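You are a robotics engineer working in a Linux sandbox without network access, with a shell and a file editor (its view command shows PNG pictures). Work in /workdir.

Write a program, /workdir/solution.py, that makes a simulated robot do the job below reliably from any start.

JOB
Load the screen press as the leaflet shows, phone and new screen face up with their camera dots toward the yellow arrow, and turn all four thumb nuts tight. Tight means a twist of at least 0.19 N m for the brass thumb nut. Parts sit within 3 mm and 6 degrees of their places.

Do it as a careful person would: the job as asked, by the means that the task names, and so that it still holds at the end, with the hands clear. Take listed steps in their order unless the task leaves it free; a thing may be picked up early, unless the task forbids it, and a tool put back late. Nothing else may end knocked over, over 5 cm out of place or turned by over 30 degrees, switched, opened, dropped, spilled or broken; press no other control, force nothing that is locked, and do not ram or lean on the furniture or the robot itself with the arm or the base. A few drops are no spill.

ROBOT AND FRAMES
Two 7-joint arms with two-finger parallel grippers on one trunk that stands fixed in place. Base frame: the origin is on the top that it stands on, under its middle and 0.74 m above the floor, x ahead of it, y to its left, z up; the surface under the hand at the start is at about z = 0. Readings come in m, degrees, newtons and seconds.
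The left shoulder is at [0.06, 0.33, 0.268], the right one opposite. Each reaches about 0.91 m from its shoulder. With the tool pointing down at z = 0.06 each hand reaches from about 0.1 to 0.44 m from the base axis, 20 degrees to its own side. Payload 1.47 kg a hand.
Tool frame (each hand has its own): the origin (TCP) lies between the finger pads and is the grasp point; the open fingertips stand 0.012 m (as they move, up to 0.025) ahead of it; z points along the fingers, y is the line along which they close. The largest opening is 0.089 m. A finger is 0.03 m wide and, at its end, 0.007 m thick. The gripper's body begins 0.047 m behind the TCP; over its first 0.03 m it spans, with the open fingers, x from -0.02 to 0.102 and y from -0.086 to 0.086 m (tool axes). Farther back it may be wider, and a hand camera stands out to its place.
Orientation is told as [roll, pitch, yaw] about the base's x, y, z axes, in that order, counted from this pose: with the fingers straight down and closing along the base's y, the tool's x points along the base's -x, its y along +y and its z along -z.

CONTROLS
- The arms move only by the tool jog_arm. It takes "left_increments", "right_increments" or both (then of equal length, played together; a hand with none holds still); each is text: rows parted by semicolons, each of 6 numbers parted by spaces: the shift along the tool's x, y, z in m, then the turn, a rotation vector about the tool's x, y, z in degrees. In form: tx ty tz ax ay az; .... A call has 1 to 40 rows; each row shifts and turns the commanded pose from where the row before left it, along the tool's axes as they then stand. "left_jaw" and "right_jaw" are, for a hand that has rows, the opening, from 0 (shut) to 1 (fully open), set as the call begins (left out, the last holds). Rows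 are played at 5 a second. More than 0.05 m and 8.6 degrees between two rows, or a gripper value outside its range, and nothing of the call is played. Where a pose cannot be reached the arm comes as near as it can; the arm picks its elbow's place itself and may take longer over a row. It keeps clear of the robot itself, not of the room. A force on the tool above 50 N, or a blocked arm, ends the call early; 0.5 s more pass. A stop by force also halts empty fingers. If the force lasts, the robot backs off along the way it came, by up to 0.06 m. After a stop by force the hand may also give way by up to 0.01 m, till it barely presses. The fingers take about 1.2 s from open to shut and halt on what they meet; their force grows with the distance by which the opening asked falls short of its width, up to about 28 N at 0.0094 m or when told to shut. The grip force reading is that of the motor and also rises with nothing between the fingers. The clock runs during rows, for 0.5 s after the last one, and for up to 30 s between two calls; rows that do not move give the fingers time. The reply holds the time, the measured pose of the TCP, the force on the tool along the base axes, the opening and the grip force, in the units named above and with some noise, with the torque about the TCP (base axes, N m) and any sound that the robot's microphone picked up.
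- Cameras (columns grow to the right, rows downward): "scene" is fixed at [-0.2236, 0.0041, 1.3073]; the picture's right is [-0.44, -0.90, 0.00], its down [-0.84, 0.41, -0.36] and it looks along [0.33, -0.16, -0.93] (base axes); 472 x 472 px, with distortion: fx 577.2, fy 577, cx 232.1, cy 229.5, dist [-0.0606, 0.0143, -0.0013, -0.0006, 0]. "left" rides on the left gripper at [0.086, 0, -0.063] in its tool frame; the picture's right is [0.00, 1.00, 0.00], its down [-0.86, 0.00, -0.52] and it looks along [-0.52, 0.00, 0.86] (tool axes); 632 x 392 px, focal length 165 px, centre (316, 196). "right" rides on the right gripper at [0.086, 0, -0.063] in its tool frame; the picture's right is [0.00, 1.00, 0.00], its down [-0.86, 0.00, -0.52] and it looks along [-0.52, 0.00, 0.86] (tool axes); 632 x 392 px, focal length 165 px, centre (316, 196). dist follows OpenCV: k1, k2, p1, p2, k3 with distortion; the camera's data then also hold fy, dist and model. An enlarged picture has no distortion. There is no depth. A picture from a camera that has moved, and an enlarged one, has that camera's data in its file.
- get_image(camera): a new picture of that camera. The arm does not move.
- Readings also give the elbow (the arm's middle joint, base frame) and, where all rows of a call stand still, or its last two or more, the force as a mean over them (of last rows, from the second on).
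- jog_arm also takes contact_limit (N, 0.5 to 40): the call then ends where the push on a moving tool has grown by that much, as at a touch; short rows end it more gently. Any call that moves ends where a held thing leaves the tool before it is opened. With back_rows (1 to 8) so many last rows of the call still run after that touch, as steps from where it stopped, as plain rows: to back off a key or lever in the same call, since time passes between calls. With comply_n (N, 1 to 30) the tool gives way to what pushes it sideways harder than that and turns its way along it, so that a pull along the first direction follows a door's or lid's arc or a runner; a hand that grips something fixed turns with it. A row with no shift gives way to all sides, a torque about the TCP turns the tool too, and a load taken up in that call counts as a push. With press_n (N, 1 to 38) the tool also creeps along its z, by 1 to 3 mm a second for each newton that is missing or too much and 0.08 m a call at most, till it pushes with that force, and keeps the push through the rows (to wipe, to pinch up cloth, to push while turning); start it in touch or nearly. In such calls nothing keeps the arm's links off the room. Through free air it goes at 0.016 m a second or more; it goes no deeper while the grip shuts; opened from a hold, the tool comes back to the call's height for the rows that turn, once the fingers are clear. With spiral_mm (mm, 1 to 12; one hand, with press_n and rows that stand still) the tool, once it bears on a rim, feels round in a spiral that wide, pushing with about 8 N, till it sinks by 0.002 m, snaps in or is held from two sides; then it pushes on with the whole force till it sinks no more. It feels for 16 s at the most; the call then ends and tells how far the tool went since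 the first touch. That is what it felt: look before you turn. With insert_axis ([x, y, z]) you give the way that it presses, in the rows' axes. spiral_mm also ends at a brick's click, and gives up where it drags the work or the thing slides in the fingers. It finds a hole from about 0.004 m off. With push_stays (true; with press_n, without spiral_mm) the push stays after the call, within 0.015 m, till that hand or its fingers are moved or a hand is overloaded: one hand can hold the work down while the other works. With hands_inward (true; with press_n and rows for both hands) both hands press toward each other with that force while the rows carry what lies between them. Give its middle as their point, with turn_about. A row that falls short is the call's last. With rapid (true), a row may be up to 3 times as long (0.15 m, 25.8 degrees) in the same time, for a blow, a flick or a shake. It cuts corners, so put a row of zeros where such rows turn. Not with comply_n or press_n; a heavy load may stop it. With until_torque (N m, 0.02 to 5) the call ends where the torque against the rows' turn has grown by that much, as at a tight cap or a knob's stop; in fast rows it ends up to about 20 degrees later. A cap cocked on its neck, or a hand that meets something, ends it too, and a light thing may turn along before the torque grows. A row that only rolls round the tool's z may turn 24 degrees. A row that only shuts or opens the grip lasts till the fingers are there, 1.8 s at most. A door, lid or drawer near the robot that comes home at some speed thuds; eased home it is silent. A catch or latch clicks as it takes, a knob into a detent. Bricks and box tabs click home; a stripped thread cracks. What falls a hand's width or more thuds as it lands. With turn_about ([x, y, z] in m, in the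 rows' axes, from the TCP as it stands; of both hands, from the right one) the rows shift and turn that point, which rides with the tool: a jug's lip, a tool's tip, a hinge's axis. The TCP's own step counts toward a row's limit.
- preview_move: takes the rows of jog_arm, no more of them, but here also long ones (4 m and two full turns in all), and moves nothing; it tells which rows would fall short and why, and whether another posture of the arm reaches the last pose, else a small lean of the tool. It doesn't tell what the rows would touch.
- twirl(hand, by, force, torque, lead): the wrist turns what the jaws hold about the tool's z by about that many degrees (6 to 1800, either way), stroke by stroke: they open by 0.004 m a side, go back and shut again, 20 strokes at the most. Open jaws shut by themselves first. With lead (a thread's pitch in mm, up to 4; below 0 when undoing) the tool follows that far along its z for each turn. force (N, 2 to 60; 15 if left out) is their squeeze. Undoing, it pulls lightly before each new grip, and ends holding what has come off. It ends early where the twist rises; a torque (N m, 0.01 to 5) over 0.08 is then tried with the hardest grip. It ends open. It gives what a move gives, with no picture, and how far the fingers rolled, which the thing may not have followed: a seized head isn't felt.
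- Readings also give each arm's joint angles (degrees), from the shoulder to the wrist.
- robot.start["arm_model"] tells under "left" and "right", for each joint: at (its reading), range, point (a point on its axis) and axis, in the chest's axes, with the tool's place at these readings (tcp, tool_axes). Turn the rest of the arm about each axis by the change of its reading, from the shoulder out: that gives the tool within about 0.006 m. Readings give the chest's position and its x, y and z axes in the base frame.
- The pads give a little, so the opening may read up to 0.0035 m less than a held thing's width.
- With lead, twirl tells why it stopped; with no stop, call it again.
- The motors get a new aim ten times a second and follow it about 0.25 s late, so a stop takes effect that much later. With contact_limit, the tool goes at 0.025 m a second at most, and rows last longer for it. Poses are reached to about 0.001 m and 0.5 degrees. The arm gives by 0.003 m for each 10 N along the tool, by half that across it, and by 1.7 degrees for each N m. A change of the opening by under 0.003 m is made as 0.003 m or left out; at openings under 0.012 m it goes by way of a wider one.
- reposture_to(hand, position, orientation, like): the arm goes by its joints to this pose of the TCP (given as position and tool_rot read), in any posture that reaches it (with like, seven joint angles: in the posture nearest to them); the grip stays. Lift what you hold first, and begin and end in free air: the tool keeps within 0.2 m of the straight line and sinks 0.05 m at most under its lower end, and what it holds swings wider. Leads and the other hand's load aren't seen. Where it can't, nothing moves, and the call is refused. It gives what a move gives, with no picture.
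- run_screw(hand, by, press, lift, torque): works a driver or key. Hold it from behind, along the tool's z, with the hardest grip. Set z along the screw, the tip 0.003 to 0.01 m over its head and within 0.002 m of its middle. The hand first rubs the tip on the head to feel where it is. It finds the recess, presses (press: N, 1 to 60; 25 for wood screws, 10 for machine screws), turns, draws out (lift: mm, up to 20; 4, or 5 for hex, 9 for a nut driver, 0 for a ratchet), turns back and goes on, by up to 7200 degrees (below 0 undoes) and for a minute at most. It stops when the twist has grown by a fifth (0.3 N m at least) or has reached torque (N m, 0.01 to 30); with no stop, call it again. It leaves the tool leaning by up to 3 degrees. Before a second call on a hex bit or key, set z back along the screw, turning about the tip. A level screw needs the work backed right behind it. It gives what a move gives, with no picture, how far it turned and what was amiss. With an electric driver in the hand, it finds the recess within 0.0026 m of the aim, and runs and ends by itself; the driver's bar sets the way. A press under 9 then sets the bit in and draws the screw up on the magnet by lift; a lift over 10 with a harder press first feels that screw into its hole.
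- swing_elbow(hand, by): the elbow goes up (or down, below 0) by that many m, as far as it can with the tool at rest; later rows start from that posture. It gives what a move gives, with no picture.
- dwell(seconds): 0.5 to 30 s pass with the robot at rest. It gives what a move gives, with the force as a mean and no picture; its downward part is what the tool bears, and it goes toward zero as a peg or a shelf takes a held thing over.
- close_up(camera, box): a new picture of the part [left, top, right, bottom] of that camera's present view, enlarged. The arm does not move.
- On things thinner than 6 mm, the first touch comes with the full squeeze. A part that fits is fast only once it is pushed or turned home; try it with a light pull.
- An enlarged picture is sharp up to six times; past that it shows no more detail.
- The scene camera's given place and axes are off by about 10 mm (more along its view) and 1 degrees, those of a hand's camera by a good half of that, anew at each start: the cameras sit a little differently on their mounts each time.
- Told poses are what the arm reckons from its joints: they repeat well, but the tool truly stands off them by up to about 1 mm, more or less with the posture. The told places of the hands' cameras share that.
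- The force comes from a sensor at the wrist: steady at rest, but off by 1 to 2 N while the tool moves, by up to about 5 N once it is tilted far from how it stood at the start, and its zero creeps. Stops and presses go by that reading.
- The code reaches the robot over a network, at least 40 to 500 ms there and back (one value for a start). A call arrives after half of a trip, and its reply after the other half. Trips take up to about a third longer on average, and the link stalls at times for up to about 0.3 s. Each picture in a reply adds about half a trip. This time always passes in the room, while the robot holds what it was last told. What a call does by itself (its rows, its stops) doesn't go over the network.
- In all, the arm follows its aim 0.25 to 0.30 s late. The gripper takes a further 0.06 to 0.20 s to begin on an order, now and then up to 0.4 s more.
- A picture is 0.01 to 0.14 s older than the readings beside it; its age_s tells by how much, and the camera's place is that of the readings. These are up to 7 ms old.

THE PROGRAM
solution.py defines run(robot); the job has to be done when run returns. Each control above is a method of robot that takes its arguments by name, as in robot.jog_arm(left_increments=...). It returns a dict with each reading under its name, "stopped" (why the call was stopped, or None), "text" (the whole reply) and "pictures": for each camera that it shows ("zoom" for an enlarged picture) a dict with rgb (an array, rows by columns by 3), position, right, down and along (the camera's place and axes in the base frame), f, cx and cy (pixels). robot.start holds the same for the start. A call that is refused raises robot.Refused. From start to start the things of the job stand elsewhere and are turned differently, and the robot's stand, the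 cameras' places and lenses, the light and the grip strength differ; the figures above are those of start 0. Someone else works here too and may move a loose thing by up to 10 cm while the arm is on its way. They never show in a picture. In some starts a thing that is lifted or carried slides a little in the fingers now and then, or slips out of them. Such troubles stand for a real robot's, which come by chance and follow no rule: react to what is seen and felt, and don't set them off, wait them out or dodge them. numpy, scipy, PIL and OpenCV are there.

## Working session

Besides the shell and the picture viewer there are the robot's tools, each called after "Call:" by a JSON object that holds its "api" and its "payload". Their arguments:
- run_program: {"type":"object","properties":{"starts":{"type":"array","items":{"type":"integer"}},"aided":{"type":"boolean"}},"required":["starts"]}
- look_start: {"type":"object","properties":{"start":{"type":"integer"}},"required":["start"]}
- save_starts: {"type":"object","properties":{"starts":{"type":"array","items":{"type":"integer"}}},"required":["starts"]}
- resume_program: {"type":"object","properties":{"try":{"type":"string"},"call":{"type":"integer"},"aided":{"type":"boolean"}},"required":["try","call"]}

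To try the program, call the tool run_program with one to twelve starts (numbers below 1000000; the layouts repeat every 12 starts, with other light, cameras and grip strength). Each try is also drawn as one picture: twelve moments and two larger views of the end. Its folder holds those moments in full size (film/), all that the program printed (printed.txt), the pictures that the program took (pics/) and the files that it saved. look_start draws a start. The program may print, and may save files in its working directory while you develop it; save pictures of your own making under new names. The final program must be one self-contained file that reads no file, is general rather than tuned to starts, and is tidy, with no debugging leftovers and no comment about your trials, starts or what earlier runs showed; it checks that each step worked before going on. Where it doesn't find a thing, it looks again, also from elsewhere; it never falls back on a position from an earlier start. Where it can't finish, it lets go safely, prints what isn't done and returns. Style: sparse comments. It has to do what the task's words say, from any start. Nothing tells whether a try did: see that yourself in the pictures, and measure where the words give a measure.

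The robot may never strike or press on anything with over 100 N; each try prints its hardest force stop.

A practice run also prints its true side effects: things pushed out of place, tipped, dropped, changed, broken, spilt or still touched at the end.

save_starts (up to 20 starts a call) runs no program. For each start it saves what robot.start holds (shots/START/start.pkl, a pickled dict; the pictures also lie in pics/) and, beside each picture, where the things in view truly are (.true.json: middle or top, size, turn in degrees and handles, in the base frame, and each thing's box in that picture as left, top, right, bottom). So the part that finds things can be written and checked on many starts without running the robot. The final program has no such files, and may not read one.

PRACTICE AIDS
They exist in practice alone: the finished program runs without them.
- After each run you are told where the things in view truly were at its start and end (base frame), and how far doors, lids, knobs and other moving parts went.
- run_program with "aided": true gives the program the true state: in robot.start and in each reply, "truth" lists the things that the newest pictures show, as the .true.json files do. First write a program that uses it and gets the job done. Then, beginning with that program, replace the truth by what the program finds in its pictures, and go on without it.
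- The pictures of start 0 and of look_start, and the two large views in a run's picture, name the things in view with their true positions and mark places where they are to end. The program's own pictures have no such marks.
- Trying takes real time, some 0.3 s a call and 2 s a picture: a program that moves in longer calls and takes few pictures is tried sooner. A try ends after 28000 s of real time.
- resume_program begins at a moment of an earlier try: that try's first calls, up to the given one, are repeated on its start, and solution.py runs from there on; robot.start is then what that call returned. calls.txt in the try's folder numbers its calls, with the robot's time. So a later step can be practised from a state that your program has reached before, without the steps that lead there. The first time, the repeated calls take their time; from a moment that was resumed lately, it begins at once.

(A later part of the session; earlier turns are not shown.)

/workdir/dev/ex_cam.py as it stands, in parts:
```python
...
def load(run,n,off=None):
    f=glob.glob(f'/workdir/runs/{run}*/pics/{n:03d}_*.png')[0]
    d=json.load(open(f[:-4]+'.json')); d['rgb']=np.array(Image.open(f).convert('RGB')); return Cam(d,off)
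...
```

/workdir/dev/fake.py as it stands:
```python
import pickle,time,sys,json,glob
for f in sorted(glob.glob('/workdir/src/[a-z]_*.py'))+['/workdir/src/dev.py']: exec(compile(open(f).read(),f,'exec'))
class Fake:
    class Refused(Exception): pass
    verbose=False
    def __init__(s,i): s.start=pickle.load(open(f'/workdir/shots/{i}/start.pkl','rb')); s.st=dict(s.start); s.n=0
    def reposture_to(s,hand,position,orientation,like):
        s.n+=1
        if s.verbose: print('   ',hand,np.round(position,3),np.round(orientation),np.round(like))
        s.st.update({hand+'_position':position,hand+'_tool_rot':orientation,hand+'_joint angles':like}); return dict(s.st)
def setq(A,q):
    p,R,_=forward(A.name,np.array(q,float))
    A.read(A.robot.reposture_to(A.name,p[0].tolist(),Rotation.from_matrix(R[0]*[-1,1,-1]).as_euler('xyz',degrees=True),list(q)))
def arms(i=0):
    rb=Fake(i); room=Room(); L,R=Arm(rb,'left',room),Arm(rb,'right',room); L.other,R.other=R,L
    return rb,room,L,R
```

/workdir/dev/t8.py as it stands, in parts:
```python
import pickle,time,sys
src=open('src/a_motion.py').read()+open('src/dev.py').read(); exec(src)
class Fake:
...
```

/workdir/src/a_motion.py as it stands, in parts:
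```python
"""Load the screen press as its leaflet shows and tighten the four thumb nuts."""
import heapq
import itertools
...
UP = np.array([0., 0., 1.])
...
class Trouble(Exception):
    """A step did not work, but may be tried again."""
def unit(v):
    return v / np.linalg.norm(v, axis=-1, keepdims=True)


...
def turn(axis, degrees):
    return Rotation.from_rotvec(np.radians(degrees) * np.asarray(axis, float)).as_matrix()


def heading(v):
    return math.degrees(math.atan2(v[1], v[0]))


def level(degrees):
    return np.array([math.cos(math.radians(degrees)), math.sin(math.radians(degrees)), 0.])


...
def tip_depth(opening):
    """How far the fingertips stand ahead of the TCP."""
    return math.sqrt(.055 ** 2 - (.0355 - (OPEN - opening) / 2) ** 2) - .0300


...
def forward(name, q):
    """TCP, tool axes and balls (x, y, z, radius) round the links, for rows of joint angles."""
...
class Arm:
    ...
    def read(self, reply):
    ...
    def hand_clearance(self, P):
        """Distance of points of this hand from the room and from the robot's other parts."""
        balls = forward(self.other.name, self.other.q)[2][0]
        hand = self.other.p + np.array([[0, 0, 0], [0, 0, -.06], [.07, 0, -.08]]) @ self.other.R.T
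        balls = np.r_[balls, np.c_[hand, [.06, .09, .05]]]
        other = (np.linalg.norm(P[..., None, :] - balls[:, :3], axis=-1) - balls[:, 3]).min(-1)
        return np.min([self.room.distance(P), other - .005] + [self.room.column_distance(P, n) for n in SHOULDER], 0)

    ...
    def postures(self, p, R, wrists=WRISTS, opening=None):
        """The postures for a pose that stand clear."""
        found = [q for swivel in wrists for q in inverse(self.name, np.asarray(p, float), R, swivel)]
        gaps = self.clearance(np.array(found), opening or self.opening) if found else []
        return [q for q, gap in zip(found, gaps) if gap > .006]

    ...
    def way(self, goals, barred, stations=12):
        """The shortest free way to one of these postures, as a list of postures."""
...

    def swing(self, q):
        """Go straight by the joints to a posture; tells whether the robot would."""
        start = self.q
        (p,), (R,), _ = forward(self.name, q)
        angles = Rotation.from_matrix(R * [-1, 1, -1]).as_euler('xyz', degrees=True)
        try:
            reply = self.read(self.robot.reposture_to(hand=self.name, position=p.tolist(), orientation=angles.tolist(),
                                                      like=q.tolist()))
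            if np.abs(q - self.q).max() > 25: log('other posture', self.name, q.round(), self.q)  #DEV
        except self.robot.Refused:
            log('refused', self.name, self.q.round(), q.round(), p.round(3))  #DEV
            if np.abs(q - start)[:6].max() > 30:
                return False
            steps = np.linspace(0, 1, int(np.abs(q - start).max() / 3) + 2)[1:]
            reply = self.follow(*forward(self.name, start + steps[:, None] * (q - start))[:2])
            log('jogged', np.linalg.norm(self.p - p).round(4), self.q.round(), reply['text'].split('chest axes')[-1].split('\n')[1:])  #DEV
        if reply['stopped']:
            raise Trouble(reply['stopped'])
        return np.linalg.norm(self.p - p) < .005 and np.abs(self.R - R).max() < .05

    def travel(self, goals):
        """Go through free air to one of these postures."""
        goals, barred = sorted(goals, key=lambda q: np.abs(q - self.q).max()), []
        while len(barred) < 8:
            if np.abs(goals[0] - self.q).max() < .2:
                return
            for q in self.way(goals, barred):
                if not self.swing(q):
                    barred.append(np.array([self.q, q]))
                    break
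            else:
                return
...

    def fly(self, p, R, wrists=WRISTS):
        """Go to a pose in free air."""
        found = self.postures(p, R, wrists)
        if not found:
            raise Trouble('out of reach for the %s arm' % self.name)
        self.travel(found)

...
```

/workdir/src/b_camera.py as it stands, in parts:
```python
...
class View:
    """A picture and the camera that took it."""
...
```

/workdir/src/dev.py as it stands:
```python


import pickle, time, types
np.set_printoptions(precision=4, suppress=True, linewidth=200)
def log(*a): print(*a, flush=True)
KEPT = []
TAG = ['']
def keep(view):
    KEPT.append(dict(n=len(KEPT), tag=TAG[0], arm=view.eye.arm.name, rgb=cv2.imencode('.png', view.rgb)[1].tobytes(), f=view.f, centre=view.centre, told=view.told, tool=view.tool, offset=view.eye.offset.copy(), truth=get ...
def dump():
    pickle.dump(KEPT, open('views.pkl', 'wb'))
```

```bash
cd /workdir; python3 - <<'E'
s=open('src/a_motion.py').read()
a=s.index("    def swing(self"); b=s.index("    def fly(self")
s=s[:a]+'''    def swing(self, q):
        """Go straight by the joints to a posture; tells whether the robot would."""
        (p,), (R,), _ = forward(self.name, q)
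        angles = Rotation.from_matrix(R * [-1, 1, -1]).as_euler('xyz', degrees=True)
        try:
            reply = self.read(self.robot.reposture_to(hand=self.name, position=p.tolist(), orientation=angles.tolist(),
                                                      like=q.tolist()))
        except self.robot.Refused:
            log('refused', self.name, self.q.round(), q.round(), p.round(3))  #DEV
            return False
        if np.abs(q - self.q).max() > 25: log('other posture', self.name, q.round(), self.q)  #DEV
        if reply['stopped']:
            raise Trouble(reply['stopped'])
        return True

    def travel(self, goals):
        """Go through free air to one of these postures."""
        goals, barred = list(goals), []
        while goals and len(barred) < 8:
            goals.sort(key=lambda q: np.abs(q - self.q).max())
            if np.abs(goals[0] - self.q).max() < .2:
                return
            refused = next((q for q in self.way(goals, barred) if not self.swing(q)), None)
            if refused is None:
                return
            barred.append(np.array([self.q, refused]))
            if np.abs(refused - self.q).max() < 50 or sum((bar[1] == refused).all() for bar in barred) > 1:
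                goals = [q for q in goals if np.abs(q - refused).max() > 10]
        raise Trouble('the %s arm is refused its way' % self.name)

'''+s[b:]
s=s.replace("""        other = (np.linalg.norm(P[..., None, :] - balls[:, :3], axis=-1) - balls[:, 3]).min(-1)
""","""        other = (np.linalg.norm(P[..., None, :] - balls[:, :3], axis=-1) - balls[:, 3]).min(-1) - .045
""").replace("other - .005]","other]")
open('src/a_motion.py','w').write(s)
E
cat > dev/data.py <<'E'
exec(open('/workdir/dev/fake.py').read())
from PIL import Image
def keep(v): pass
def load(run, cal=False):
    d=glob.glob(f'/workdir/runs/{run}')[0] if glob.glob(f'/workdir/runs/{run}') else glob.glob(f'/workdir/runs/*_start{run}')[-1]
    K=pickle.load(open(d+'/views.pkl','rb'))
    eyes={n:types.SimpleNamespace(offset=np.zeros(6),arm=types.SimpleNamespace(name=n)) for n in ('left','right')}
    V=[]
    for k in K:
        e=eyes[k['arm']]; e.arm.p,e.arm.R,e.arm.opening=k['tool']
        if cal: e.offset=K[[i for i,j in enumerate(K) if j['arm']==k['arm']][-1]]['offset']
        p,R=k['told']
        v=View(dict(rgb=cv2.imdecode(np.frombuffer(k['rgb'],np.uint8),1),f=k['f'],cx=k['centre'][0]+.5,cy=k['centre'][1]+.5,position=p,right=R[:,0],down=R[:,1],along=R[:,2]),e)
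        v.tag,v.truth,v.n,v.arm,v.q=k['tag'],k['truth'],k['n'],k['arm'],k['q']; V.append(v)
    return V,eyes
def sheet(ims,name,cols=2,scale=1,labels=None):
    ims=[np.ascontiguousarray(np.clip(i,0,255).astype(np.uint8)) for i in ims]
    ims=[cv2.cvtColor(i,cv2.COLOR_GRAY2RGB) if i.ndim==2 else i for i in ims]
    if scale!=1: ims=[cv2.resize(i,None,fx=scale,fy=scale,interpolation=cv2.INTER_AREA if scale<1 else cv2.INTER_CUBIC) for i in ims]
    h=max(i.shape[0] for i in ims); w=max(i.shape[1] for i in ims)
    W=np.zeros((h*((len(ims)+cols-1)//cols),w*cols,3),np.uint8)
    for k,i in enumerate(ims):
        if labels: cv2.putText(i,str(labels[k]),(3,12),0,.4,(255,255,0),1)
        W[h*(k//cols):h*(k//cols)+i.shape[0],w*(k%cols):w*(k%cols)+i.shape[1]]=i
    Image.fromarray(W).save('/workdir/v/'+name+'.png')
E
cat > dev/t13.py <<'E'
exec(open('dev/data.py').read())
V,eyes=load('013_start18')
S=[v for v in V if v.tag=='survey']
for v in S: print(v.n,v.arm,[t['name'].split()[-1] for t in v.truth])
sheet([v.rgb for v in S]+[V[6].rgb],'a',2)
E
python3 dev/t13.py
```

```text
2 left ['mat', 'body', 'screen', 'pad', 'plate', 'peg', 'sleeve', 'peg', 'sleeve', 'peg', 'sleeve', 'peg', 'sleeve', 'bar', 'bar', 'token']
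3 left ['mat', 'body', 'screen', 'pad', 'plate', 'peg', 'sleeve', 'peg', 'sleeve', 'peg', 'sleeve', 'peg', 'sleeve', 'bar', 'bar', 'token']
4 left ['mat', 'body', 'screen', 'pad', 'plate', 'peg', 'sleeve', 'peg', 'sleeve', 'peg', 'sleeve', 'peg', 'sleeve', 'bar', 'bar', 'token']
11 right ['mat', 'body', 'screen', 'pad', 'plate', 'peg', 'sleeve', 'peg', 'sleeve', 'peg', 'sleeve', 'peg', 'sleeve', 'bar', 'bar', 'token']
12 right ['mat', 'body', 'screen', 'pad', 'plate', 'peg', 'sleeve', 'peg', 'sleeve', 'peg', 'sleeve', 'peg', 'sleeve', 'bar', 'bar', 'token']
13 right ['mat', 'body', 'screen', 'pad', 'plate', 'peg', 'sleeve', 'peg', 'sleeve', 'peg', 'sleeve', 'peg', 'sleeve', 'bar', 'bar', 'token']
14 right ['mat', 'body', 'screen', 'pad', 'plate', 'peg', 'sleeve', 'peg', 'sleeve', 'peg', 'sleeve', 'peg', 'sleeve', 'bar', 'bar', 'token']
```

View /workdir/v/a.png

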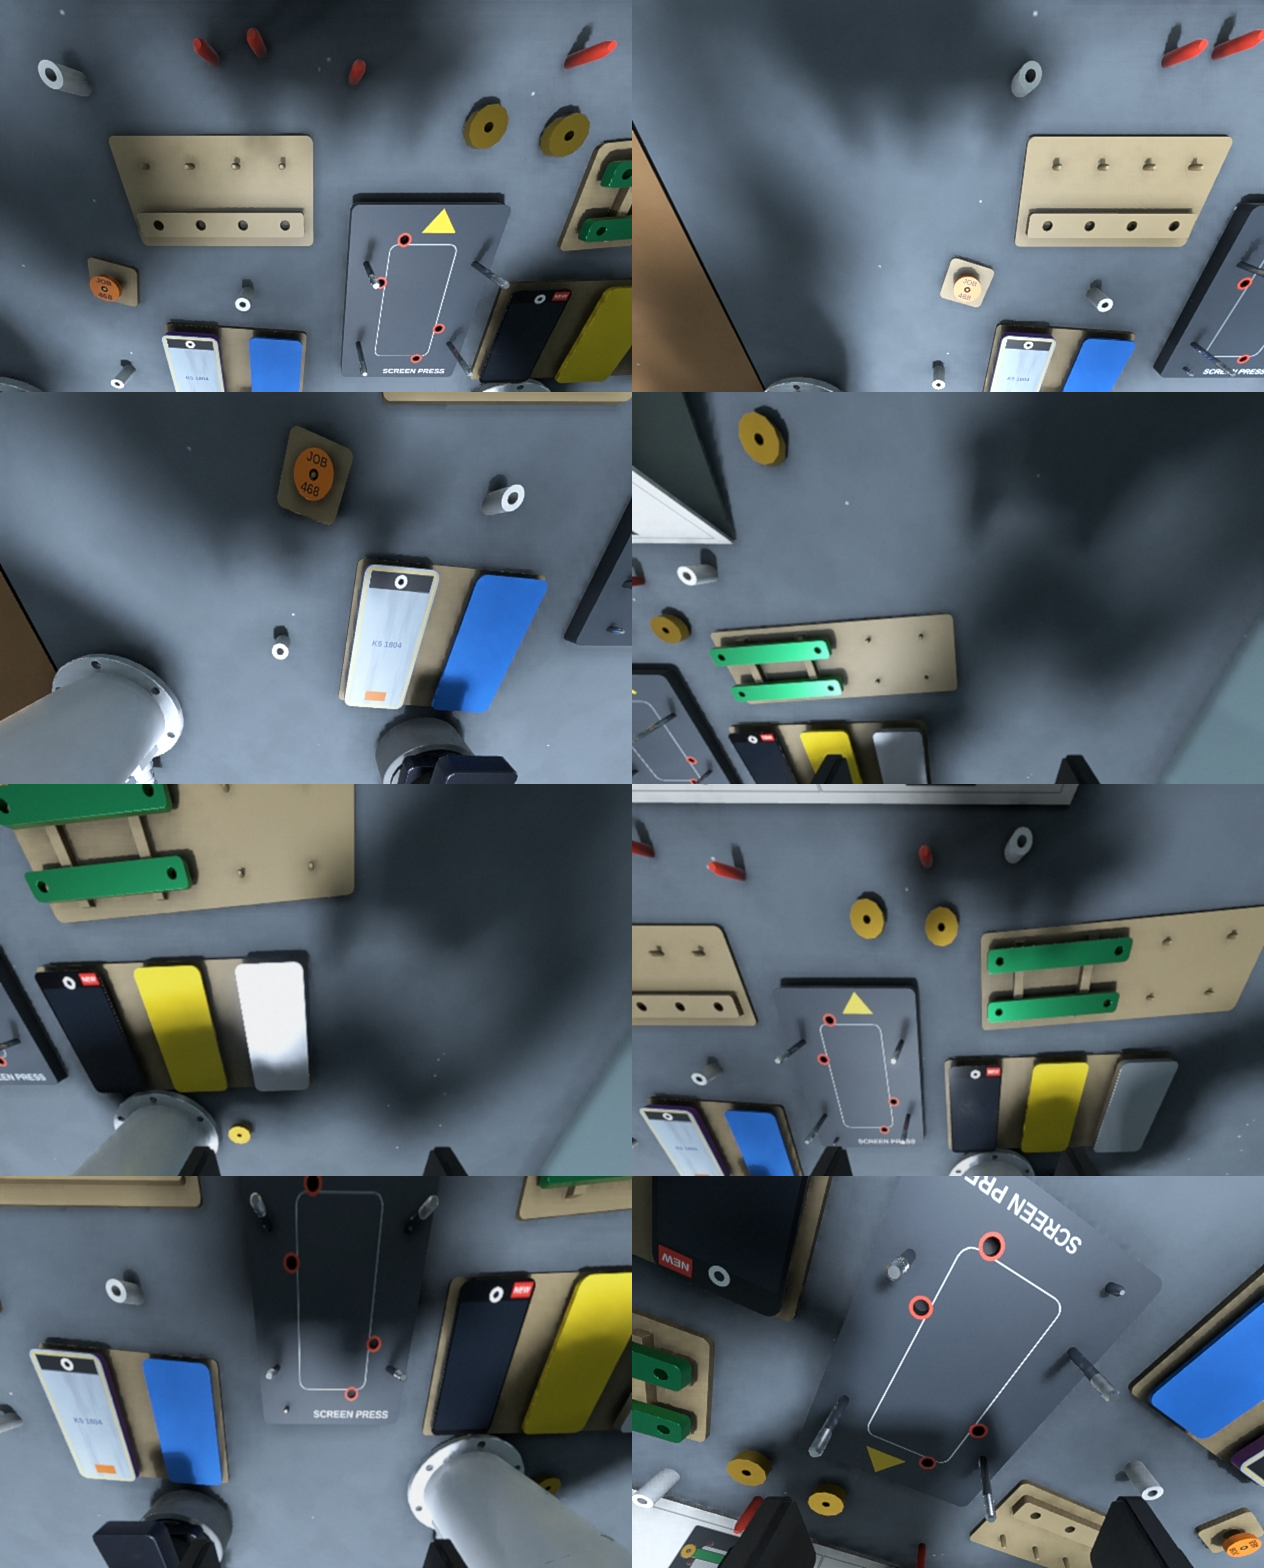

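```bash
cd /workdir; cat > src/b_camera.py <<'E'


# ---------------------------------------------------------------- cameras

def picture_axes(picture):
    return Rotation.from_matrix(np.array([picture['right'], picture['down'], picture['along']], float).T).as_matrix()


class Eye:
    """A hand's camera, with the correction (shift and turn) of its told place and of its colours."""

    def __init__(self, arm):
        picture = arm.robot.start['pictures'][arm.name]
        self.arm = arm
        self.size = np.array(picture['rgb'].shape[1::-1])
        self.f, self.centre = picture['f'], np.array([picture['cx'], picture['cy']])
        self.place = (picture['position'] - arm.p) @ arm.R
        self.axes = arm.R.T @ picture_axes(picture)
        self.offset = np.zeros(6)
        self.gains = np.ones(3, np.float32)

    def look(self, at=None, zoom=1.6):
        """An enlarged picture round a point, or of what lies under the camera."""
        arm, half = self.arm, self.size / zoom / 2
        middle = self.centre * [1, 0]
        if at is not None:
            d = ((at - arm.p) @ arm.R - self.place) @ self.axes - self.offset[:3]
            middle = self.centre + self.f * d[:2] / max(d[2], .01)
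        middle = np.clip(middle, half, self.size - half)
        reply = arm.robot.close_up(camera=arm.name, box=np.r_[middle - half, middle + half].round(2).tolist())
        self.truth = reply.get('truth')  #DEV
        return View(reply['pictures']['zoom'], self)


def balance(eye, views):
    """Set the camera's colours so that the bench is grey."""
    rgb = np.concatenate([view.rgb[::4, ::4].reshape(-1, 3) for view in views]) + 1.
    rgb = rgb[(rgb.min(1) > 35) & (rgb.max(1) < 230)]
    eye.gains = np.median(rgb.mean(1, keepdims=True) / rgb, 0).astype(np.float32)
    for view in views:
        view.__dict__.pop('tones', None)


class View:
    """A picture and the camera that took it."""

    def __init__(self, picture, eye):
        self.eye = eye
        self.rgb = picture['rgb']
        self.f, self.centre = picture['f'], np.array([picture['cx'], picture['cy']]) - .5
        self.told = np.array(picture['position'], float), picture_axes(picture)
        self.tool = eye.arm.p, eye.arm.R, eye.arm.opening
        self.correct()
        keep(self)  #DEV

    def correct(self):
        (p, R), offset = self.told, self.eye.offset
        self.p, self.R = p + R @ offset[:3], R @ Rotation.from_rotvec(offset[3:]).as_matrix()
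        return self

    @functools.cached_property
    def tones(self):
        """Lightness, red against green and yellow against blue, as logarithms, which shadows change little."""
        logs = np.log(cv2.GaussianBlur(self.rgb * self.eye.gains, (0, 0), .7) + 8)
        return logs @ np.array([[1 / 3, 1, .5], [1 / 3, -1, .5], [1 / 3, 0, -1]], np.float32)

    def pixel(self, P):
        d = (P - self.p) @ self.R
        return self.centre + self.f * d[..., :2] / np.maximum(d[..., 2:], 1e-3)

    def point(self, uv, z):
        """Where the ray through a pixel meets the height z."""
        ray = np.concatenate([uv - self.centre, np.full_like(uv[..., :1], self.f)], -1) @ self.R.T
        return self.p + ray * (z - self.p[2]) / np.minimum(ray[..., 2:], -1e-3)

    def grain(self, P):
        """The size of a pixel at a point."""
        return (P - self.p) @ self.R[:, 2] / self.f

    def sees(self, P):
        """Whether points are in the picture and not behind the gripper."""
        uv = self.pixel(P)
        seen = ((uv > 2) & (uv < np.array(self.rgb.shape[1::-1]) - 3)).all(-1)
        p, R, opening = self.tool
        camera, d = (self.p - p) @ R, (P - self.p) @ R
        for x in (.016, 0, -.016):
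            share = (x - camera[0]) / np.minimum(d[..., 0], -1e-6)
            y, z = np.abs(camera[1] + share * d[..., 1]) - opening / 2, camera[2] + share * d[..., 2] - tip_depth(opening)
            seen &= ~((share < 1) & (z < .001) & ((y > .0005) & (y < .009 - .5 * z) | (z < -.055)))
        return seen

    def sample(self, uv):
        grid = uv.reshape(len(uv), -1, 2).astype(np.float32)
        return cv2.remap(self.tones, grid, None, cv2.INTER_LINEAR, borderMode=cv2.BORDER_REPLICATE).reshape(*uv.shape[:-1], 3)
E
sed -i 's/^import heapq/import functools\nimport heapq/' src/a_motion.py
sed -i 's/types.SimpleNamespace(offset=np.zeros(6),/types.SimpleNamespace(offset=np.zeros(6),gains=np.ones(3,np.float32),/; s/^    return V,eyes/    for n in eyes:\n        S=[v for v in V if v.arm==n and v.tag=="survey"]\n        if S: balance(eyes[n],S[:4])\n    return V,eyes/' dev/data.py
cat > dev/t14.py <<'E'
exec(open('dev/data.py').read())
import collections
D=collections.defaultdict(list)
for s in range(12,24):
    V,eyes=load(f'01[23]_start{s}'); print(s,eyes['left'].gains,eyes['right'].gains)
    for v in V:
        if not v.tag.startswith('hover'): continue
        t=min([t for t in v.truth if t['name']==v.tag[6:]],key=lambda t:np.linalg.norm(t['centre']-v.tool[0]),default=None)
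        k=v.tag.split()[-1]
        T=v.tones; uv=v.pixel(np.r_[v.tool[0][:2],.014]); r=int(.012/v.grain(np.r_[v.tool[0][:2],.014])); x,y=uv.astype(int)
        W=T[max(y-r,0):y+r,max(x-r,0):x+r].reshape(-1,3); c=np.hypot(W[:,1],W[:,2])
        sel=W[c>np.percentile(c,93 if k=='peg' else 60)] if k not in('body','screen','plate','sleeve') else W[W[:,0]>np.percentile(W[:,0],90)] if k=='sleeve' else W
        D[k].append(np.median(sel,0))
    for v in V:
        if v.tag=='survey' and v.n in (2,):
            D['tray'].append(np.median(v.sample(v.pixel(np.array([[.32,y,.005] for y in np.linspace(-.02,.02,9)]))),0))
for k,a in D.items():
    a=np.array(a); print(k,len(a),'l',np.percentile(a[:,0],[0,50,100]).round(2),'angle',np.percentile(np.degrees(np.arctan2(a[:,2],a[:,1])),[0,5,50,95,100]).round(0),'chroma',np.percentile(np.hypot(a[:,1],a[:,2]),[0,5,50,95,100]).round(2))
E
python3 dev/t14.py
```

```text
12 [1.0745 0.9747 0.9571] [1.0703 0.9774 0.9565]
13 [1.0587 0.9778 0.9685] [1.0939 0.9762 0.9394]
14 [1.093  0.9799 0.9381] [0.9815 0.9959 1.0211]
15 [1.0717 0.9701 0.9641] [1.1163 0.9515 0.9469]
16 [1.1744 0.9831 0.8824] [1.1186 0.9921 0.9079]
17 [1.0563 0.9835 0.9651] [1.0414 0.9842 0.9744]
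18 [1.1544 1.     0.8806] [1.1503 0.9972 0.8845]
19 [1.0794 0.9895 0.9404] [1.1154 0.9776 0.9231]
20 [1.044  0.9762 0.9813] [1.0524 0.97   0.9781]
21 [1.1156 0.988  0.9153] [1.1051 0.9862 0.9228]
22 [1.0548 0.9818 0.9661] [1.0539 0.9804 0.9669]
23 [1.0435 0.9836 0.9755] [1.0466 0.9839 0.9703]
nut 9 l [3.73 4.26 4.77] angle [75. 75. 77. 80. 80.] chroma [1.13 1.15 1.19 1.21 1.21]
plate 12 l [4.18 5.54 5.57] angle [22. 25. 41. 64. 65.] chroma [0.05 0.05 0.09 0.21 0.22]
pad 12 l [3.84 4.   4.22] angle [84. 84. 84. 85. 85.] chroma [1.5  1.52 1.61 1.66 1.67]
bar 24 l [4.34 4.55 4.78] angle [-179. -179. -178. -177. -177.] chroma [1.09 1.09 1.11 1.15 1.15]
screen 11 l [4.69 4.85 4.98] angle [ 4. 10. 31. 35. 35.] chroma [0.04 0.04 0.06 0.07 0.07]
sleeve 42 l [4.64 5.52 5.58] angle [ 34.  36.  48.  57. 106.] chroma [0.03 0.07 0.11 0.18 0.24]
mat 11 l [4.33 4.62 4.79] angle [-128. -128. -127. -126. -126.] chroma [0.91 0.91 0.93 0.95 0.97]
peg 43 l [3.72 4.32 4.64] angle [32. 33. 36. 37. 39.] chroma [1.08 1.17 1.4  1.48 1.49]
body 12 l [5.1  5.29 5.43] angle [ 8.  9. 25. 41. 43.] chroma [0.01 0.01 0.02 0.03 0.04]
token 11 l [4.5  4.99 5.32] angle [57. 57. 61. 65. 65.] chroma [0.48 0.53 1.05 1.34 1.37]
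tray 12 l [4.01 4.65 4.88] angle [-39.  17.  64.  65.  65.] chroma [0.01 0.16 0.38 0.41 0.41]
```

```bash
cd /workdir; cat > src/c_parts.py <<'E'


# ---------------------------------------------------------------- shapes and their outlines

LIGHT = np.array([1., 0, 0])


def circle(radius, z=0., count=24):
    return np.array([radius * level(360 * k / count) + z * UP for k in range(count)])


def solid(*profile):
    return np.concatenate([circle(radius, z) for radius, z in profile])


def slab(length, width, corner, *heights):
    rim = [corner * level(a) + np.sign(level(quarter + 45)) * [length / 2 - corner, width / 2 - corner, 0]
           for quarter in range(0, 360, 90) for a in range(quarter, quarter + 91, 30)]
    return np.concatenate([rim + z * UP for z in heights])


class Kind:
    """A sort of part. Its hull is round its middle, with z up; `hue` is its angle in the plane of the tones."""

    def __init__(self, name, count, hull, hue=None, rest=0., marks=()):
        self.name, self.count, self.hull, self.hue, self.rest, self.marks = name, count, hull, hue, rest, marks
        self.length, self.width, self.height = np.ptp(hull, axis=0)
        self.round = self.length < 1.1 * self.width
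        self.tint = None if hue is None else np.r_[0, level(hue)[:2]]


def sheet(name, height, hue=None, marks=()):
    return Kind(name, 1, slab(.124, .058, .008, -height / 2, height / 2), hue, .013, marks)


RED, ORANGE, YELLOW = 35, 60, 84
PEG = Kind('red peg', 4, solid((.003, -.0155), (.004, -.0145), (.004, .0115), (.002, .0155)), RED)
SLEEVE = Kind('white sleeve', 4, solid((.007, -.0125), (.007, .0125)))
NUT = Kind('thumb nut', 4, solid((.0132, -.0065), (.0132, .0065)), 77)
TOKEN = Kind('job token', 1, solid((.013, -.0025), (.013, .0025)), ORANGE, .013)
BAR = Kind('cross bar', 2, slab(.118, .018, .003, -.004, .004), -178, .013)
MAT = sheet('bed mat', .003, -127)
PHONE = sheet('phone', .008, marks=((-.048, 0, ORANGE), (.05, 0, None)))
SCREEN = sheet('new screen', .002, marks=((.05, -.018, RED), (.05, 0, None)))
PAD = sheet('cushion pad', .004, YELLOW)
PLATE = sheet('pressure plate', .008)
RING = Kind('ring', 4, circle(.0062), RED)
KINDS = MAT, PHONE, SCREEN, PAD, PLATE, BAR, PEG, SLEEVE, NUT, TOKEN


class Part:
    def __init__(self, kind, p, R=np.eye(3)):
        self.kind, self.p, self.R = kind, np.array(p, float), R
        self.match = 0.

    def at(self, P):
        return self.p + np.asarray(P) @ self.R.T

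    @property
    def upright(self):
        return self.R[2, 2] > .9

    def edges(self):
        """Convex sets of points whose outline shows, each with the tones that fall across it (None for any)."""
        kind = self.kind
        if kind is SLEEVE and abs(self.R[2, 2]) > .5:
            return [(circle(.007, .0125), LIGHT), (circle(.0035, .0125), -LIGHT)]
        if kind in (PHONE, PLATE):
            return [(kind.hull[kind.hull[:, 2] > 0], None)]
        return [(kind.hull, LIGHT if kind is SLEEVE else kind.tint)]


def outline(view, P, count):
    """Points spread along the outline of a convex body, and its outward directions in the picture."""
    order = cv2.convexHull(view.pixel(P).astype(np.float32), returnPoints=False)[:, 0]
    P = P[np.r_[order, order[0]]]
    sides = np.diff(view.pixel(P), axis=0) + 1e-9
    run = np.r_[0, np.cumsum(np.linalg.norm(sides, axis=1))]
    at = (np.arange(count) + .5) / count * run[-1]
    points = np.stack([np.interp(at, run, column) for column in P.T], 1)
    outward = unit(sides[np.searchsorted(run, at) - 1][:, ::-1] * [1, -1])
    seen = view.sees(points)
    return points[seen], outward[seen]


def seek_edges(view, points, outward, tint, reach):
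    """How far along each direction the clearest edge lies, in pixels, and the height of its step."""
    grain = np.median(view.grain(points))
    blur, reach = max(1., .0002 / grain), max(2., reach / grain)
    t = np.arange(-int(2 * reach + 6 * blur), int(2 * reach + 6 * blur) + 1) / 2
    tones = view.sample(view.pixel(points)[:, None] + t[:, None] * outward[:, None])
    steps = -gaussian_filter1d(tones, 2 * blur, axis=1, order=1) * 7 * blur
    steps = np.linalg.norm(steps, axis=2) if tint is None else steps @ tint
    peaks = np.zeros_like(steps)
    peaks[:, 1:-1] = (steps[:, 1:-1] > steps[:, :-2]) & (steps[:, 1:-1] >= steps[:, 2:])
    merit = peaks * np.clip(steps, 0, .8) * np.clip(1.3 - (t / reach) ** 2, 0, None)
    k, row = merit[:, 1:-1].argmax(1) + 1, np.arange(len(points))
    a, b, c = steps[row, k - 1], steps[row, k], steps[row, k + 1]
    return t[k] + np.clip((a - c) / np.minimum(a - 2 * b + c, -1e-9), -1, 1) / 4, b * (merit[row, k] > 0)


STANDING = (.01, .01, .003, 0, 0, .2)


def fit(part, views, reach=.004, freedom=STANDING, axes=np.eye(3)):
    """The part moved onto its edges. `freedom` tells how far it may shift along and turn about `axes`."""
    freedom, x = np.array(freedom), np.zeros(6)
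    fitted = Part(part.kind, part.p, part.R)
    for share in (1, .7, .4, .25, .25):
        rows, misses, steps, slack = [], [], [], []
        for view, (points, tint) in itertools.product(views, fitted.edges()):
            points, outward = outline(view, fitted.at(points), 48)
            if len(points) < 6:
                continue
            miss, step = seek_edges(view, points, outward, tint, reach * share)
            ways = [np.broadcast_to(a, points.shape) for a in axes.T] + [np.cross(a, points - fitted.p) for a in axes.T]
            rows.append(((view.pixel(points + 1e-5 * np.array(ways)) - view.pixel(points)) * outward).sum(2).T * 1e5)
            misses.append(miss)
            steps.append(step)
            slack.append(np.maximum(.8, .0003 / view.grain(points)))
        if not rows:
            return fitted
        J, miss, step, slack = map(np.concatenate, (rows, misses, steps, slack))
        J, change = J * freedom, np.zeros(6)
        for width in (8, 4, 2, 1, 1):
            weight = np.clip(step / .3, 0, 1) / (1 + ((miss - J @ change) / (width * slack)) ** 2) ** 2 / slack ** 2
            change = np.linalg.solve(J.T * weight @ J + np.eye(6), J.T * weight @ miss - x)
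        x += change
        fitted.p = part.p + axes @ (x * freedom)[:3]
        fitted.R = Rotation.from_rotvec(axes @ (x * freedom)[3:]).as_matrix() @ part.R
    support = np.clip(step / .2 - .25, 0, 1) * np.exp(-((miss - J @ change) / (1.5 * slack)) ** 2)
    fitted.match = support.sum() / max(len(support), .75 * 48 * len(fitted.edges()) * len(views))
    return fitted


def has_hue(tones, hue, least=.55):
    along, across = np.moveaxis(tones[..., 1:] @ turn(UP, hue)[:2, :2], -1, 0)
    return (along > least) & (np.abs(across) < .16 * along + .02)


def blobs(view, hue, z, least=.55):
    """Middle, length, width and heading of the patches of a hue, taken to lie at the height z."""
    mask = has_hue(view.tones, hue, least).astype(np.uint8)
    for contour in cv2.findContours(mask, cv2.RETR_EXTERNAL, cv2.CHAIN_APPROX_NONE)[0]:
        if len(contour) > 7:
            P = view.point(contour[:, 0].astype(float), z)
            middle, sides, angle = cv2.minAreaRect(P[:, :2].astype(np.float32) * 1000)
            yield np.r_[np.array(middle) / 1000, z], max(sides) / 1000, min(sides) / 1000, angle + 90 * (sides[1] > sides[0])


# ---------------------------------------------------------------- the press

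BED = .016
HOLES = np.array([[.0665, .018, 0], [-.0665, -.018, 0], [.026, .0335, 0], [-.026, -.0335, 0]])
STUDS = np.array([[.045, .049, 0], [.045, -.049, 0], [-.045, .049, 0], [-.045, -.049, 0]])
STUD_TOP = .0625
PIN = np.array([-.08, .042, 0])
ARROW = np.array([.079, -.01, 0])
PRESS = Kind('press', 1, slab(.19, .13, .008, -BED, 0))


def find_press(view):
    """The press, told by its four red rings and its yellow arrow, or None."""
    rings = np.array([p for p, length, _, _ in blobs(view, RED, BED, .22) if .006 < length < .02])
    best = None
    for a, b in itertools.permutations(rings, 2):
        scale = np.linalg.norm(a - b) / np.linalg.norm(HOLES[0] - HOLES[1])
        if abs(scale - 1) < .12:
            press = Part(PRESS, (a + b) / 2, turn(UP, heading(a - b) - heading(HOLES[0])))
            misses = np.linalg.norm(press.at(scale * HOLES)[:, None] - rings, axis=2).min(1)
            arrow = has_hue(view.sample(view.pixel(press.at(scale * ARROW + circle(.003, count=8)))), YELLOW - 3, .3)
            press.match = np.exp(-(misses / .005) ** 2).mean()
            if arrow.mean() > .5 and press.match > (.7 if best is None else best.match):
                best = press
    return best


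def calibrate(eye, views):
    """Correct the camera from views of the press; returns the press as this arm's joints tell its place."""
    sightings = []
    for view in views:
        press = find_press(view)
        if press:
            rings = [fit(Part(RING, p), [view], .005, (.01, .01, 0, 0, 0, 0)) for p in press.at(HOLES)]
            sightings += [(view, hole, view.pixel(ring.p)) for hole, ring in zip(HOLES, rings) if ring.match > .55]
            guess = press
    if len({id(view) for view, _, _ in sightings}) < 4 or len(sightings) < 14:
        raise Trouble('the %s camera does not make out the press' % eye.arm.name)

    def placed(x):
        return Part(PRESS, guess.p + [x[6], x[7], 0], Rotation.from_rotvec(x[8:]).as_matrix() @ guess.R)

    def misses(x):
        eye.offset, press = x[:6], placed(x)
        return np.concatenate([(view.correct().pixel(press.at(hole)) - uv) / .5 for view, hole, uv in sightings]
                              + [x[:3] / .01, x[3:6] / .02, x[8:10] / .003])

    solved = least_squares(misses, np.r_[eye.offset, np.zeros(5)], x_scale=.001, loss='soft_l1')
    log('calibrated', eye.arm.name, len(sightings), (solved.x[:3] * 1e3).round(1), np.degrees(solved.x[3:6]).round(2), placed(solved.x).p, round(heading(placed(solved.x).R[:, 0]), 2), np.degrees(solved.x[8:10]).round(2), 'rms', (misses(solved.x)[:-8].std() / 2).round(2))  #DEV
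    if np.median(np.abs(misses(solved.x))) > 3:
        raise Trouble('the views of the press disagree')
    press = placed(solved.x)
    return Part(PRESS, press.p, turn(UP, heading(press.R[:, 0])))
E
sed -i 's/^def sheet(ims/def board(ims/' dev/data.py
cat > dev/t15.py <<'E'
exec(open('dev/data.py').read())
C={}
for s in range(12,24):
    V,eyes=load(f'01[23]_start{s}')
    print(s,'survey',[(None if (p:=find_press(v)) is None else round(p.match,2)) for v in V if v.tag=='survey'])
    for n in eyes:
        P=calibrate(eyes[n],[v for v in V if v.tag=='press' and v.arm==n]); C[s,n]=(eyes[n].offset,P.p,P.R)
pickle.dump(C,open('dev/cal.pkl','wb'))
E
time python3 dev/t15.py
```

```text
12 survey [np.float64(0.98), None, None, None, None, np.float64(0.99), None]
calibrated left 21 [ 1.6  0.8 -6.2] [ 0.18 -0.08 -0.06] [ 0.2322 -0.1722  0.016 ] -0.49 [-0.02 -0.02] rms 0.16
calibrated right 28 [ 0.5 -0.3  2.3] [-0.19 -0.02 -0.11] [ 0.2321 -0.1729  0.016 ] 0.02 [-0.01 -0.04] rms 0.35
13 survey [np.float64(0.97), None, None, None, None, np.float64(1.0), None]Traceback (most recent call last):
  File "/workdir/dev/t15.py", line 7, in <module>
    P=calibrate(eyes[n],[v for v in V if v.tag=='press' and v.arm==n]); C[s,n]=(eyes[n].offset,P.p,P.R)
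  File "/workdir/src/c_parts.py", line 188, in calibrate
    raise Trouble('the %s camera does not make out the press' % eye.arm.name)
Trouble: the left camera does not make out the press

real	0m2.104s
user	0m1.982s
sys	0m0.281s
```

```bash
cd /workdir; cat > dev/t16.py <<'E'
exec(open('dev/data.py').read())
V,eyes=load('012_start13')
ims=[]
for v in V:
    if v.tag=='press' and v.arm=='left':
        p=find_press(v); im=v.rgb.copy(); im[has_hue(v.tones,RED,.22)]=(255,0,255)
        print(v.n,p and p.match,[ (b[0][:2].round(3),round(b[1],4)) for b in blobs(v,RED,BED,.22) if abs(b[0][0]-.235)<.09 and abs(b[0][1]+.17)<.06], p and [round(fit(Part(RING, q), [v], .005, (.01, .01, 0, 0, 0, 0)).match,2) for q in p.at(HOLES)])
        ims.append(im)
board(ims,'a',2)
E
python3 dev/t16.py
```

```text
5 0.9986556348684902 [(array([ 0.303, -0.154]), 0.0162), (array([ 0.202, -0.21 ]), 0.0153), (array([ 0.294, -0.124]), 0.0055), (array([ 0.258, -0.137]), 0.0154), (array([ 0.158, -0.193]), 0.0149)] [np.float64(0.43), np.float64(0.42), np.float64(0.45), np.float64(0.49)]
6 0.9965094588460316 [(array([ 0.305, -0.154]), 0.0161), (array([ 0.261, -0.137]), 0.0155), (array([ 0.205, -0.21 ]), 0.015), (array([ 0.16 , -0.193]), 0.0144)] [np.float64(0.51), np.float64(0.42), np.float64(0.49), np.float64(0.44)]
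7 0.9953785494536833 [(array([ 0.262, -0.134]), 0.0155), (array([ 0.161, -0.191]), 0.0148), (array([ 0.306, -0.152]), 0.0154), (array([ 0.171, -0.217]), 0.003), (array([ 0.205, -0.208]), 0.0143)] [np.float64(0.49), np.float64(0.49), np.float64(0.35), np.float64(0.51)]
8 0.9986178880812467 [(array([ 0.159, -0.19 ]), 0.0157), (array([ 0.203, -0.207]), 0.0154), (array([ 0.26 , -0.133]), 0.0145), (array([ 0.304, -0.15 ]), 0.0146)] [np.float64(0.43), np.float64(0.47), np.float64(0.55), np.float64(0.48)]
9 0.9995781770987691 [(array([ 0.201, -0.209]), 0.0158), (array([ 0.157, -0.192]), 0.0153), (array([ 0.302, -0.153]), 0.0156), (array([ 0.258, -0.136]), 0.0149)] [np.float64(0.43), np.float64(0.48), np.float64(0.46), np.float64(0.53)]
10 0.999186045851195 [(array([ 0.17 , -0.229]), 0.0074), (array([ 0.162, -0.189]), 0.0153), (array([ 0.205, -0.205]), 0.0146), (array([ 0.26 , -0.134]), 0.0148), (array([ 0.304, -0.15 ]), 0.0142)] [np.float64(0.46), np.float64(0.6), np.float64(0.54), np.float64(0.57)]
```

View /workdir/v/a.png

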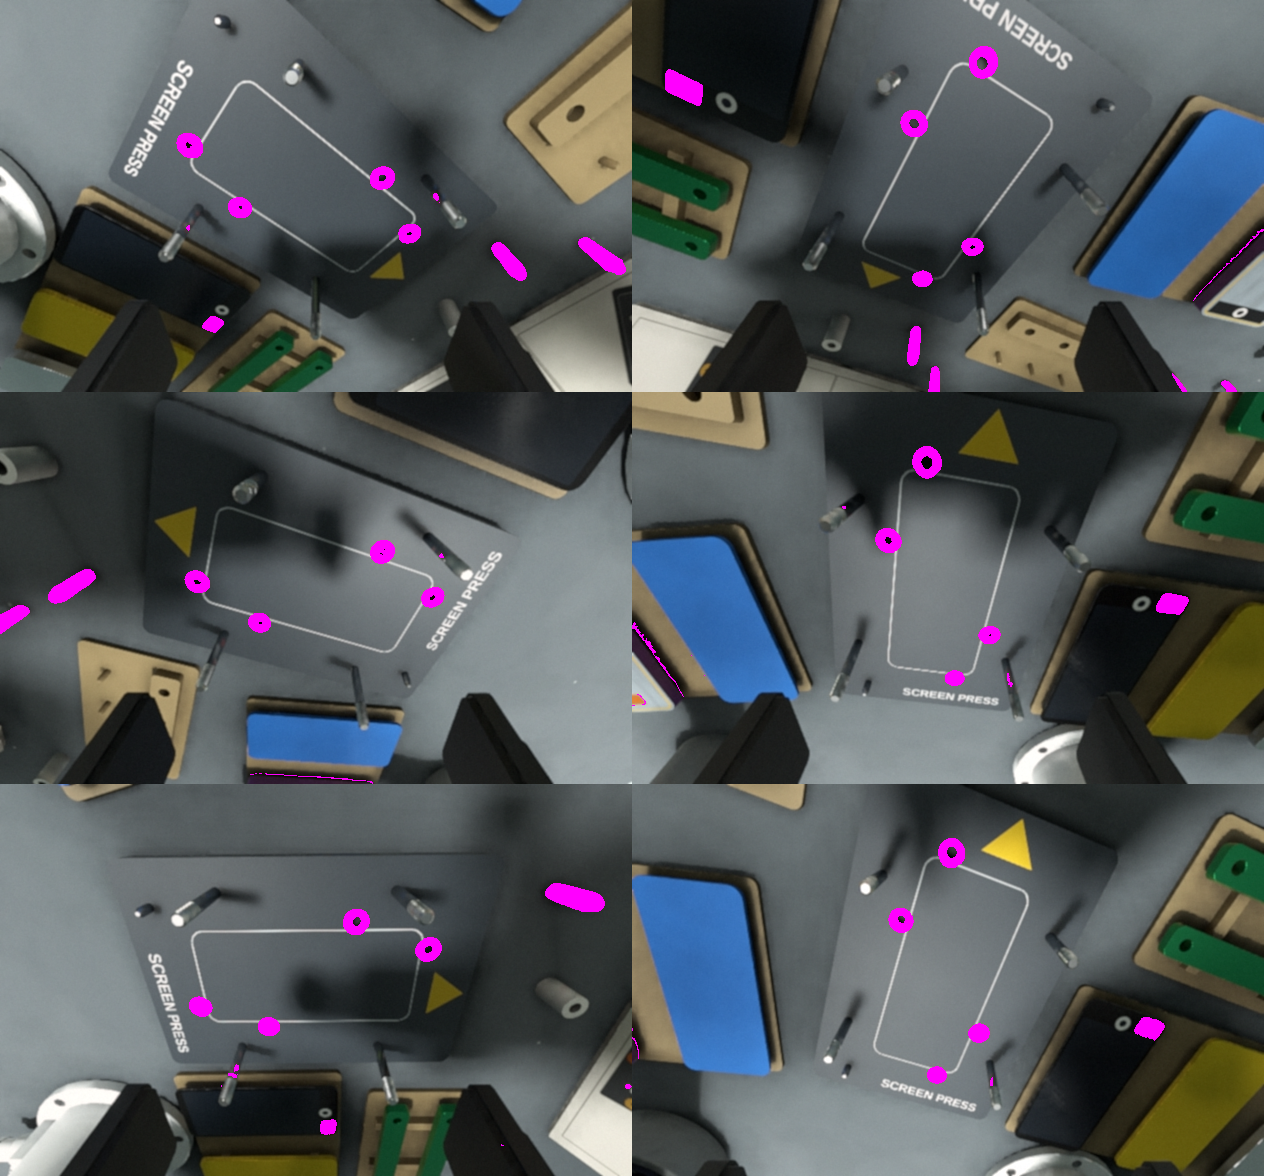

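```bash
cd /workdir; python3 - <<'E'
s=open('src/c_parts.py').read()
a=s.index("def fit(part"); b=s.index("def has_hue")
s=s[:a]+'''def fit(part, views, reach=.004, freedom=STANDING, axes=np.eye(3)):
    """The part moved onto its edges. `freedom` tells how far it may shift along and turn about `axes`."""
    loops = list(itertools.product(views, part.edges()))
    scales = np.r_[freedom, np.full(len(loops), .25)]
    x, fitted = np.zeros(len(scales)), Part(part.kind, part.p, part.R)
    for share in (1, .7, .4, .25, .25):
        rows = []
        for k, (view, (points, tint)) in enumerate(loops):
            points, outward = outline(view, fitted.at(points), 48)
            if len(points) < 6:
                continue
            swell = x[6 + k] * scales[6 + k]
            miss, step = seek_edges(view, points, swell, outward, tint, reach * share)
            ways = [np.broadcast_to(a, points.shape) for a in axes.T] + [np.cross(a, points - fitted.p) for a in axes.T]
            slopes = ((view.pixel(points + 1e-5 * np.array(ways)) - view.pixel(points)) * outward).sum(2).T * 1e5
            slack = np.maximum(.8, .0003 / view.grain(points))
            rows.append(np.c_[miss / slack, step, np.c_[slopes, np.eye(len(loops))[[k] * len(points)]] / slack[:, None]])
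        if not rows:
            return fitted
        rows = np.concatenate(rows)
        miss, step, J, change = rows[:, 0], rows[:, 1], rows[:, 2:] * scales, np.zeros(len(x))
        for width in (8, 4, 2, 1.5, 1.5):
            weight = np.clip(step / .3, 0, 1) / (1 + ((miss - J @ change) / width) ** 2) ** 2
            change = np.linalg.solve(J.T * weight @ J + np.eye(len(x)), J.T * weight @ miss - x)
        x += change
        fitted.p = part.p + axes @ (x * scales)[:3]
        fitted.R = Rotation.from_rotvec(axes @ (x * scales)[3:6]).as_matrix() @ part.R
    support = np.clip(step / .2 - .25, 0, 1) * np.exp(-((miss - J @ change) / 1.5) ** 2)
    fitted.match = support.sum() / max(len(support), .75 * 48 * len(loops))
    return fitted


'''+s[b:]
s=s.replace("def seek_edges(view, points, outward, tint, reach):","def seek_edges(view, points, swell, outward, tint, reach):").replace("view.pixel(points)[:, None] + t[:, None] * outward[:, None]","view.pixel(points)[:, None] + (t[:, None] + swell) * outward[:, None]")
open('src/c_parts.py','w').write(s)
E
sed -i 's/round(p.match,2)/float(round(p.match,2))/' dev/t15.py; time python3 dev/t15.py
```

```text
12 survey [0.98, None, None, None, None, 0.99, None]
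calibrated left 23 [ 2.2  0.6 -6. ] [ 0.13 -0.26 -0.19] [ 0.2321 -0.1723  0.016 ] -0.34 [-0.02  0.09] rms 0.59
calibrated right 27 [ 0.6 -0.5  1.4] [-0.26 -0.04 -0.1 ] [ 0.2321 -0.173   0.016 ] -0.06 [-0.01  0.01] rms 0.35
13 survey [0.97, None, None, None, None, 1.0, None]
calibrated left 20 [ 1.5 -1.7 15.1] [-0.19  0.1  -0.1 ] [ 0.232  -0.1721  0.016 ] 0.17 [ 0.01 -0.24] rms 0.58
calibrated right 25 [0.6 2.1 0.4] [ 0.05 -0.16 -0.13] [ 0.2315 -0.1711  0.016 ] -0.71 [-0.05  0.07] rms 0.5
14 survey [1.0, None, None, None, None, 1.0, 1.0]
calibrated left 24 [ 6.3 -2.8  0.2] [-0.34  0.45  0.05] [ 0.2318 -0.1719  0.016 ] 0.27 [-0.   -0.01] rms 0.65
calibrated right 25 [ -3.7   0.9 -12.4] [-0.5  -0.28 -0.18] [ 0.2327 -0.171   0.016 ] 0.2 [-0.03  0.03] rms 0.4
15 survey [0.97, None, None, None, None, 0.99, None]
calibrated left 24 [-2.8 -4.1  0.8] [-0.   -0.1   0.04] [ 0.2324 -0.1723  0.016 ] 0.04 [ 0.01 -0.18] rms 0.57
calibrated right 27 [-2.5  3.   6. ] [-0.4   0.09  0.27] [ 0.2311 -0.1731  0.016 ] -0.22 [-0.   -0.03] rms 0.31
16 survey [0.96, None, None, None, None, 0.99, 1.0]
calibrated left 24 [-7.8  0.7  1.6] [ 0.36 -0.17  0.1 ] [ 0.2324 -0.172   0.016 ] 0.09 [-0.04  0.04] rms 0.16
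calibrated right 28 [-2.  -1.6 -7.7] [-0.15  0.49  0.29] [ 0.2314 -0.1722  0.016 ] 0.31 [-0.02  0.02] rms 0.17
17 survey [0.99, None, None, None, None, 1.0, None]
calibrated left 20 [ 2.5  5.6 -8.7] [-0.28 -0.24 -0.06] [ 0.2319 -0.1719  0.016 ] -0.16 [-0.03  0.07] rms 0.21
calibrated right 27 [ 1.8  5.9 -1.6] [ 0.21 -0.1  -0.21] [ 0.232  -0.1716  0.016 ] -0.32 [-0.04  0.2 ] rms 0.46
18 survey [0.99, None, None, None, None, 1.0, None]Traceback (most recent call last):
  File "/workdir/dev/t15.py", line 7, in <module>
    P=calibrate(eyes[n],[v for v in V if v.tag=='press' and v.arm==n]); C[s,n]=(eyes[n].offset,P.p,P.R)
  File "/workdir/src/c_parts.py", line 189, in calibrate
    raise Trouble('the %s camera does not make out the press' % eye.arm.name)
Trouble: the left camera does not make out the press

real	0m5.162s
user	0m5.116s
sys	0m0.267s
```

```bash
cd /workdir; cat >> dev/data.py <<'E'
def overlay(v,part,margin=.006,size=200,cols=((0,255,0),)):
    parts=part if isinstance(part,list) else [part]
    uv=v.pixel(parts[0].at(parts[0].kind.hull)); c=(uv.min(0)+uv.max(0))/2; r=np.ptp(uv,axis=0).max()/2+margin/v.grain(parts[0].p); k=size/2/r
    M=np.array([[k,0,size/2-k*c[0]],[0,k,size/2-k*c[1]]]); im=cv2.warpAffine(v.rgb,M,(size,size),flags=cv2.INTER_CUBIC)
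    im=(255*(im/255.)**.7).astype(np.uint8)
    for part,col in zip(parts,cols):
        for P,t in part.edges():
            pts,_=outline(v,part.at(P),48)
            for q in v.pixel(pts)@M[:,:2].T+M[:,2]: cv2.circle(im,tuple((q*16).astype(int)),10,col,-1,cv2.LINE_AA,4)
    return im
E
cat > dev/t16.py <<'E'
exec(open('dev/data.py').read())
V,eyes=load('013_start18')
ims=[];lab=[]
for v in V:
    if v.tag=='press' and v.arm=='left':
        p=find_press(v)
        if p is None: print('none',v.n); continue
        for q in p.at(HOLES):
            f=fit(Part(RING, q), [v], .005, (.01, .01, 0, 0, 0, 0)); ims.append(overlay(v,f,size=150)); lab.append(round(f.match,2))
pts,o=outline(v,f.at(RING.hull),48); print(((v.pixel(pts)-v.pixel(f.p))*o).sum(1).mean())
board(ims,'a',8,labels=lab)
E
python3 dev/t16.py
```

```text
none 5
none 6
none 7
none 8
none 9
nan/workdir/dev/t16.py:10: RuntimeWarning: Mean of empty slice.
  pts,o=outline(v,f.at(RING.hull),48); print(((v.pixel(pts)-v.pixel(f.p))*o).sum(1).mean())
numpy/_core/_methods.py:144: RuntimeWarning: invalid value encountered in scalar divide
  ret = ret.dtype.type(ret / rcount)
```

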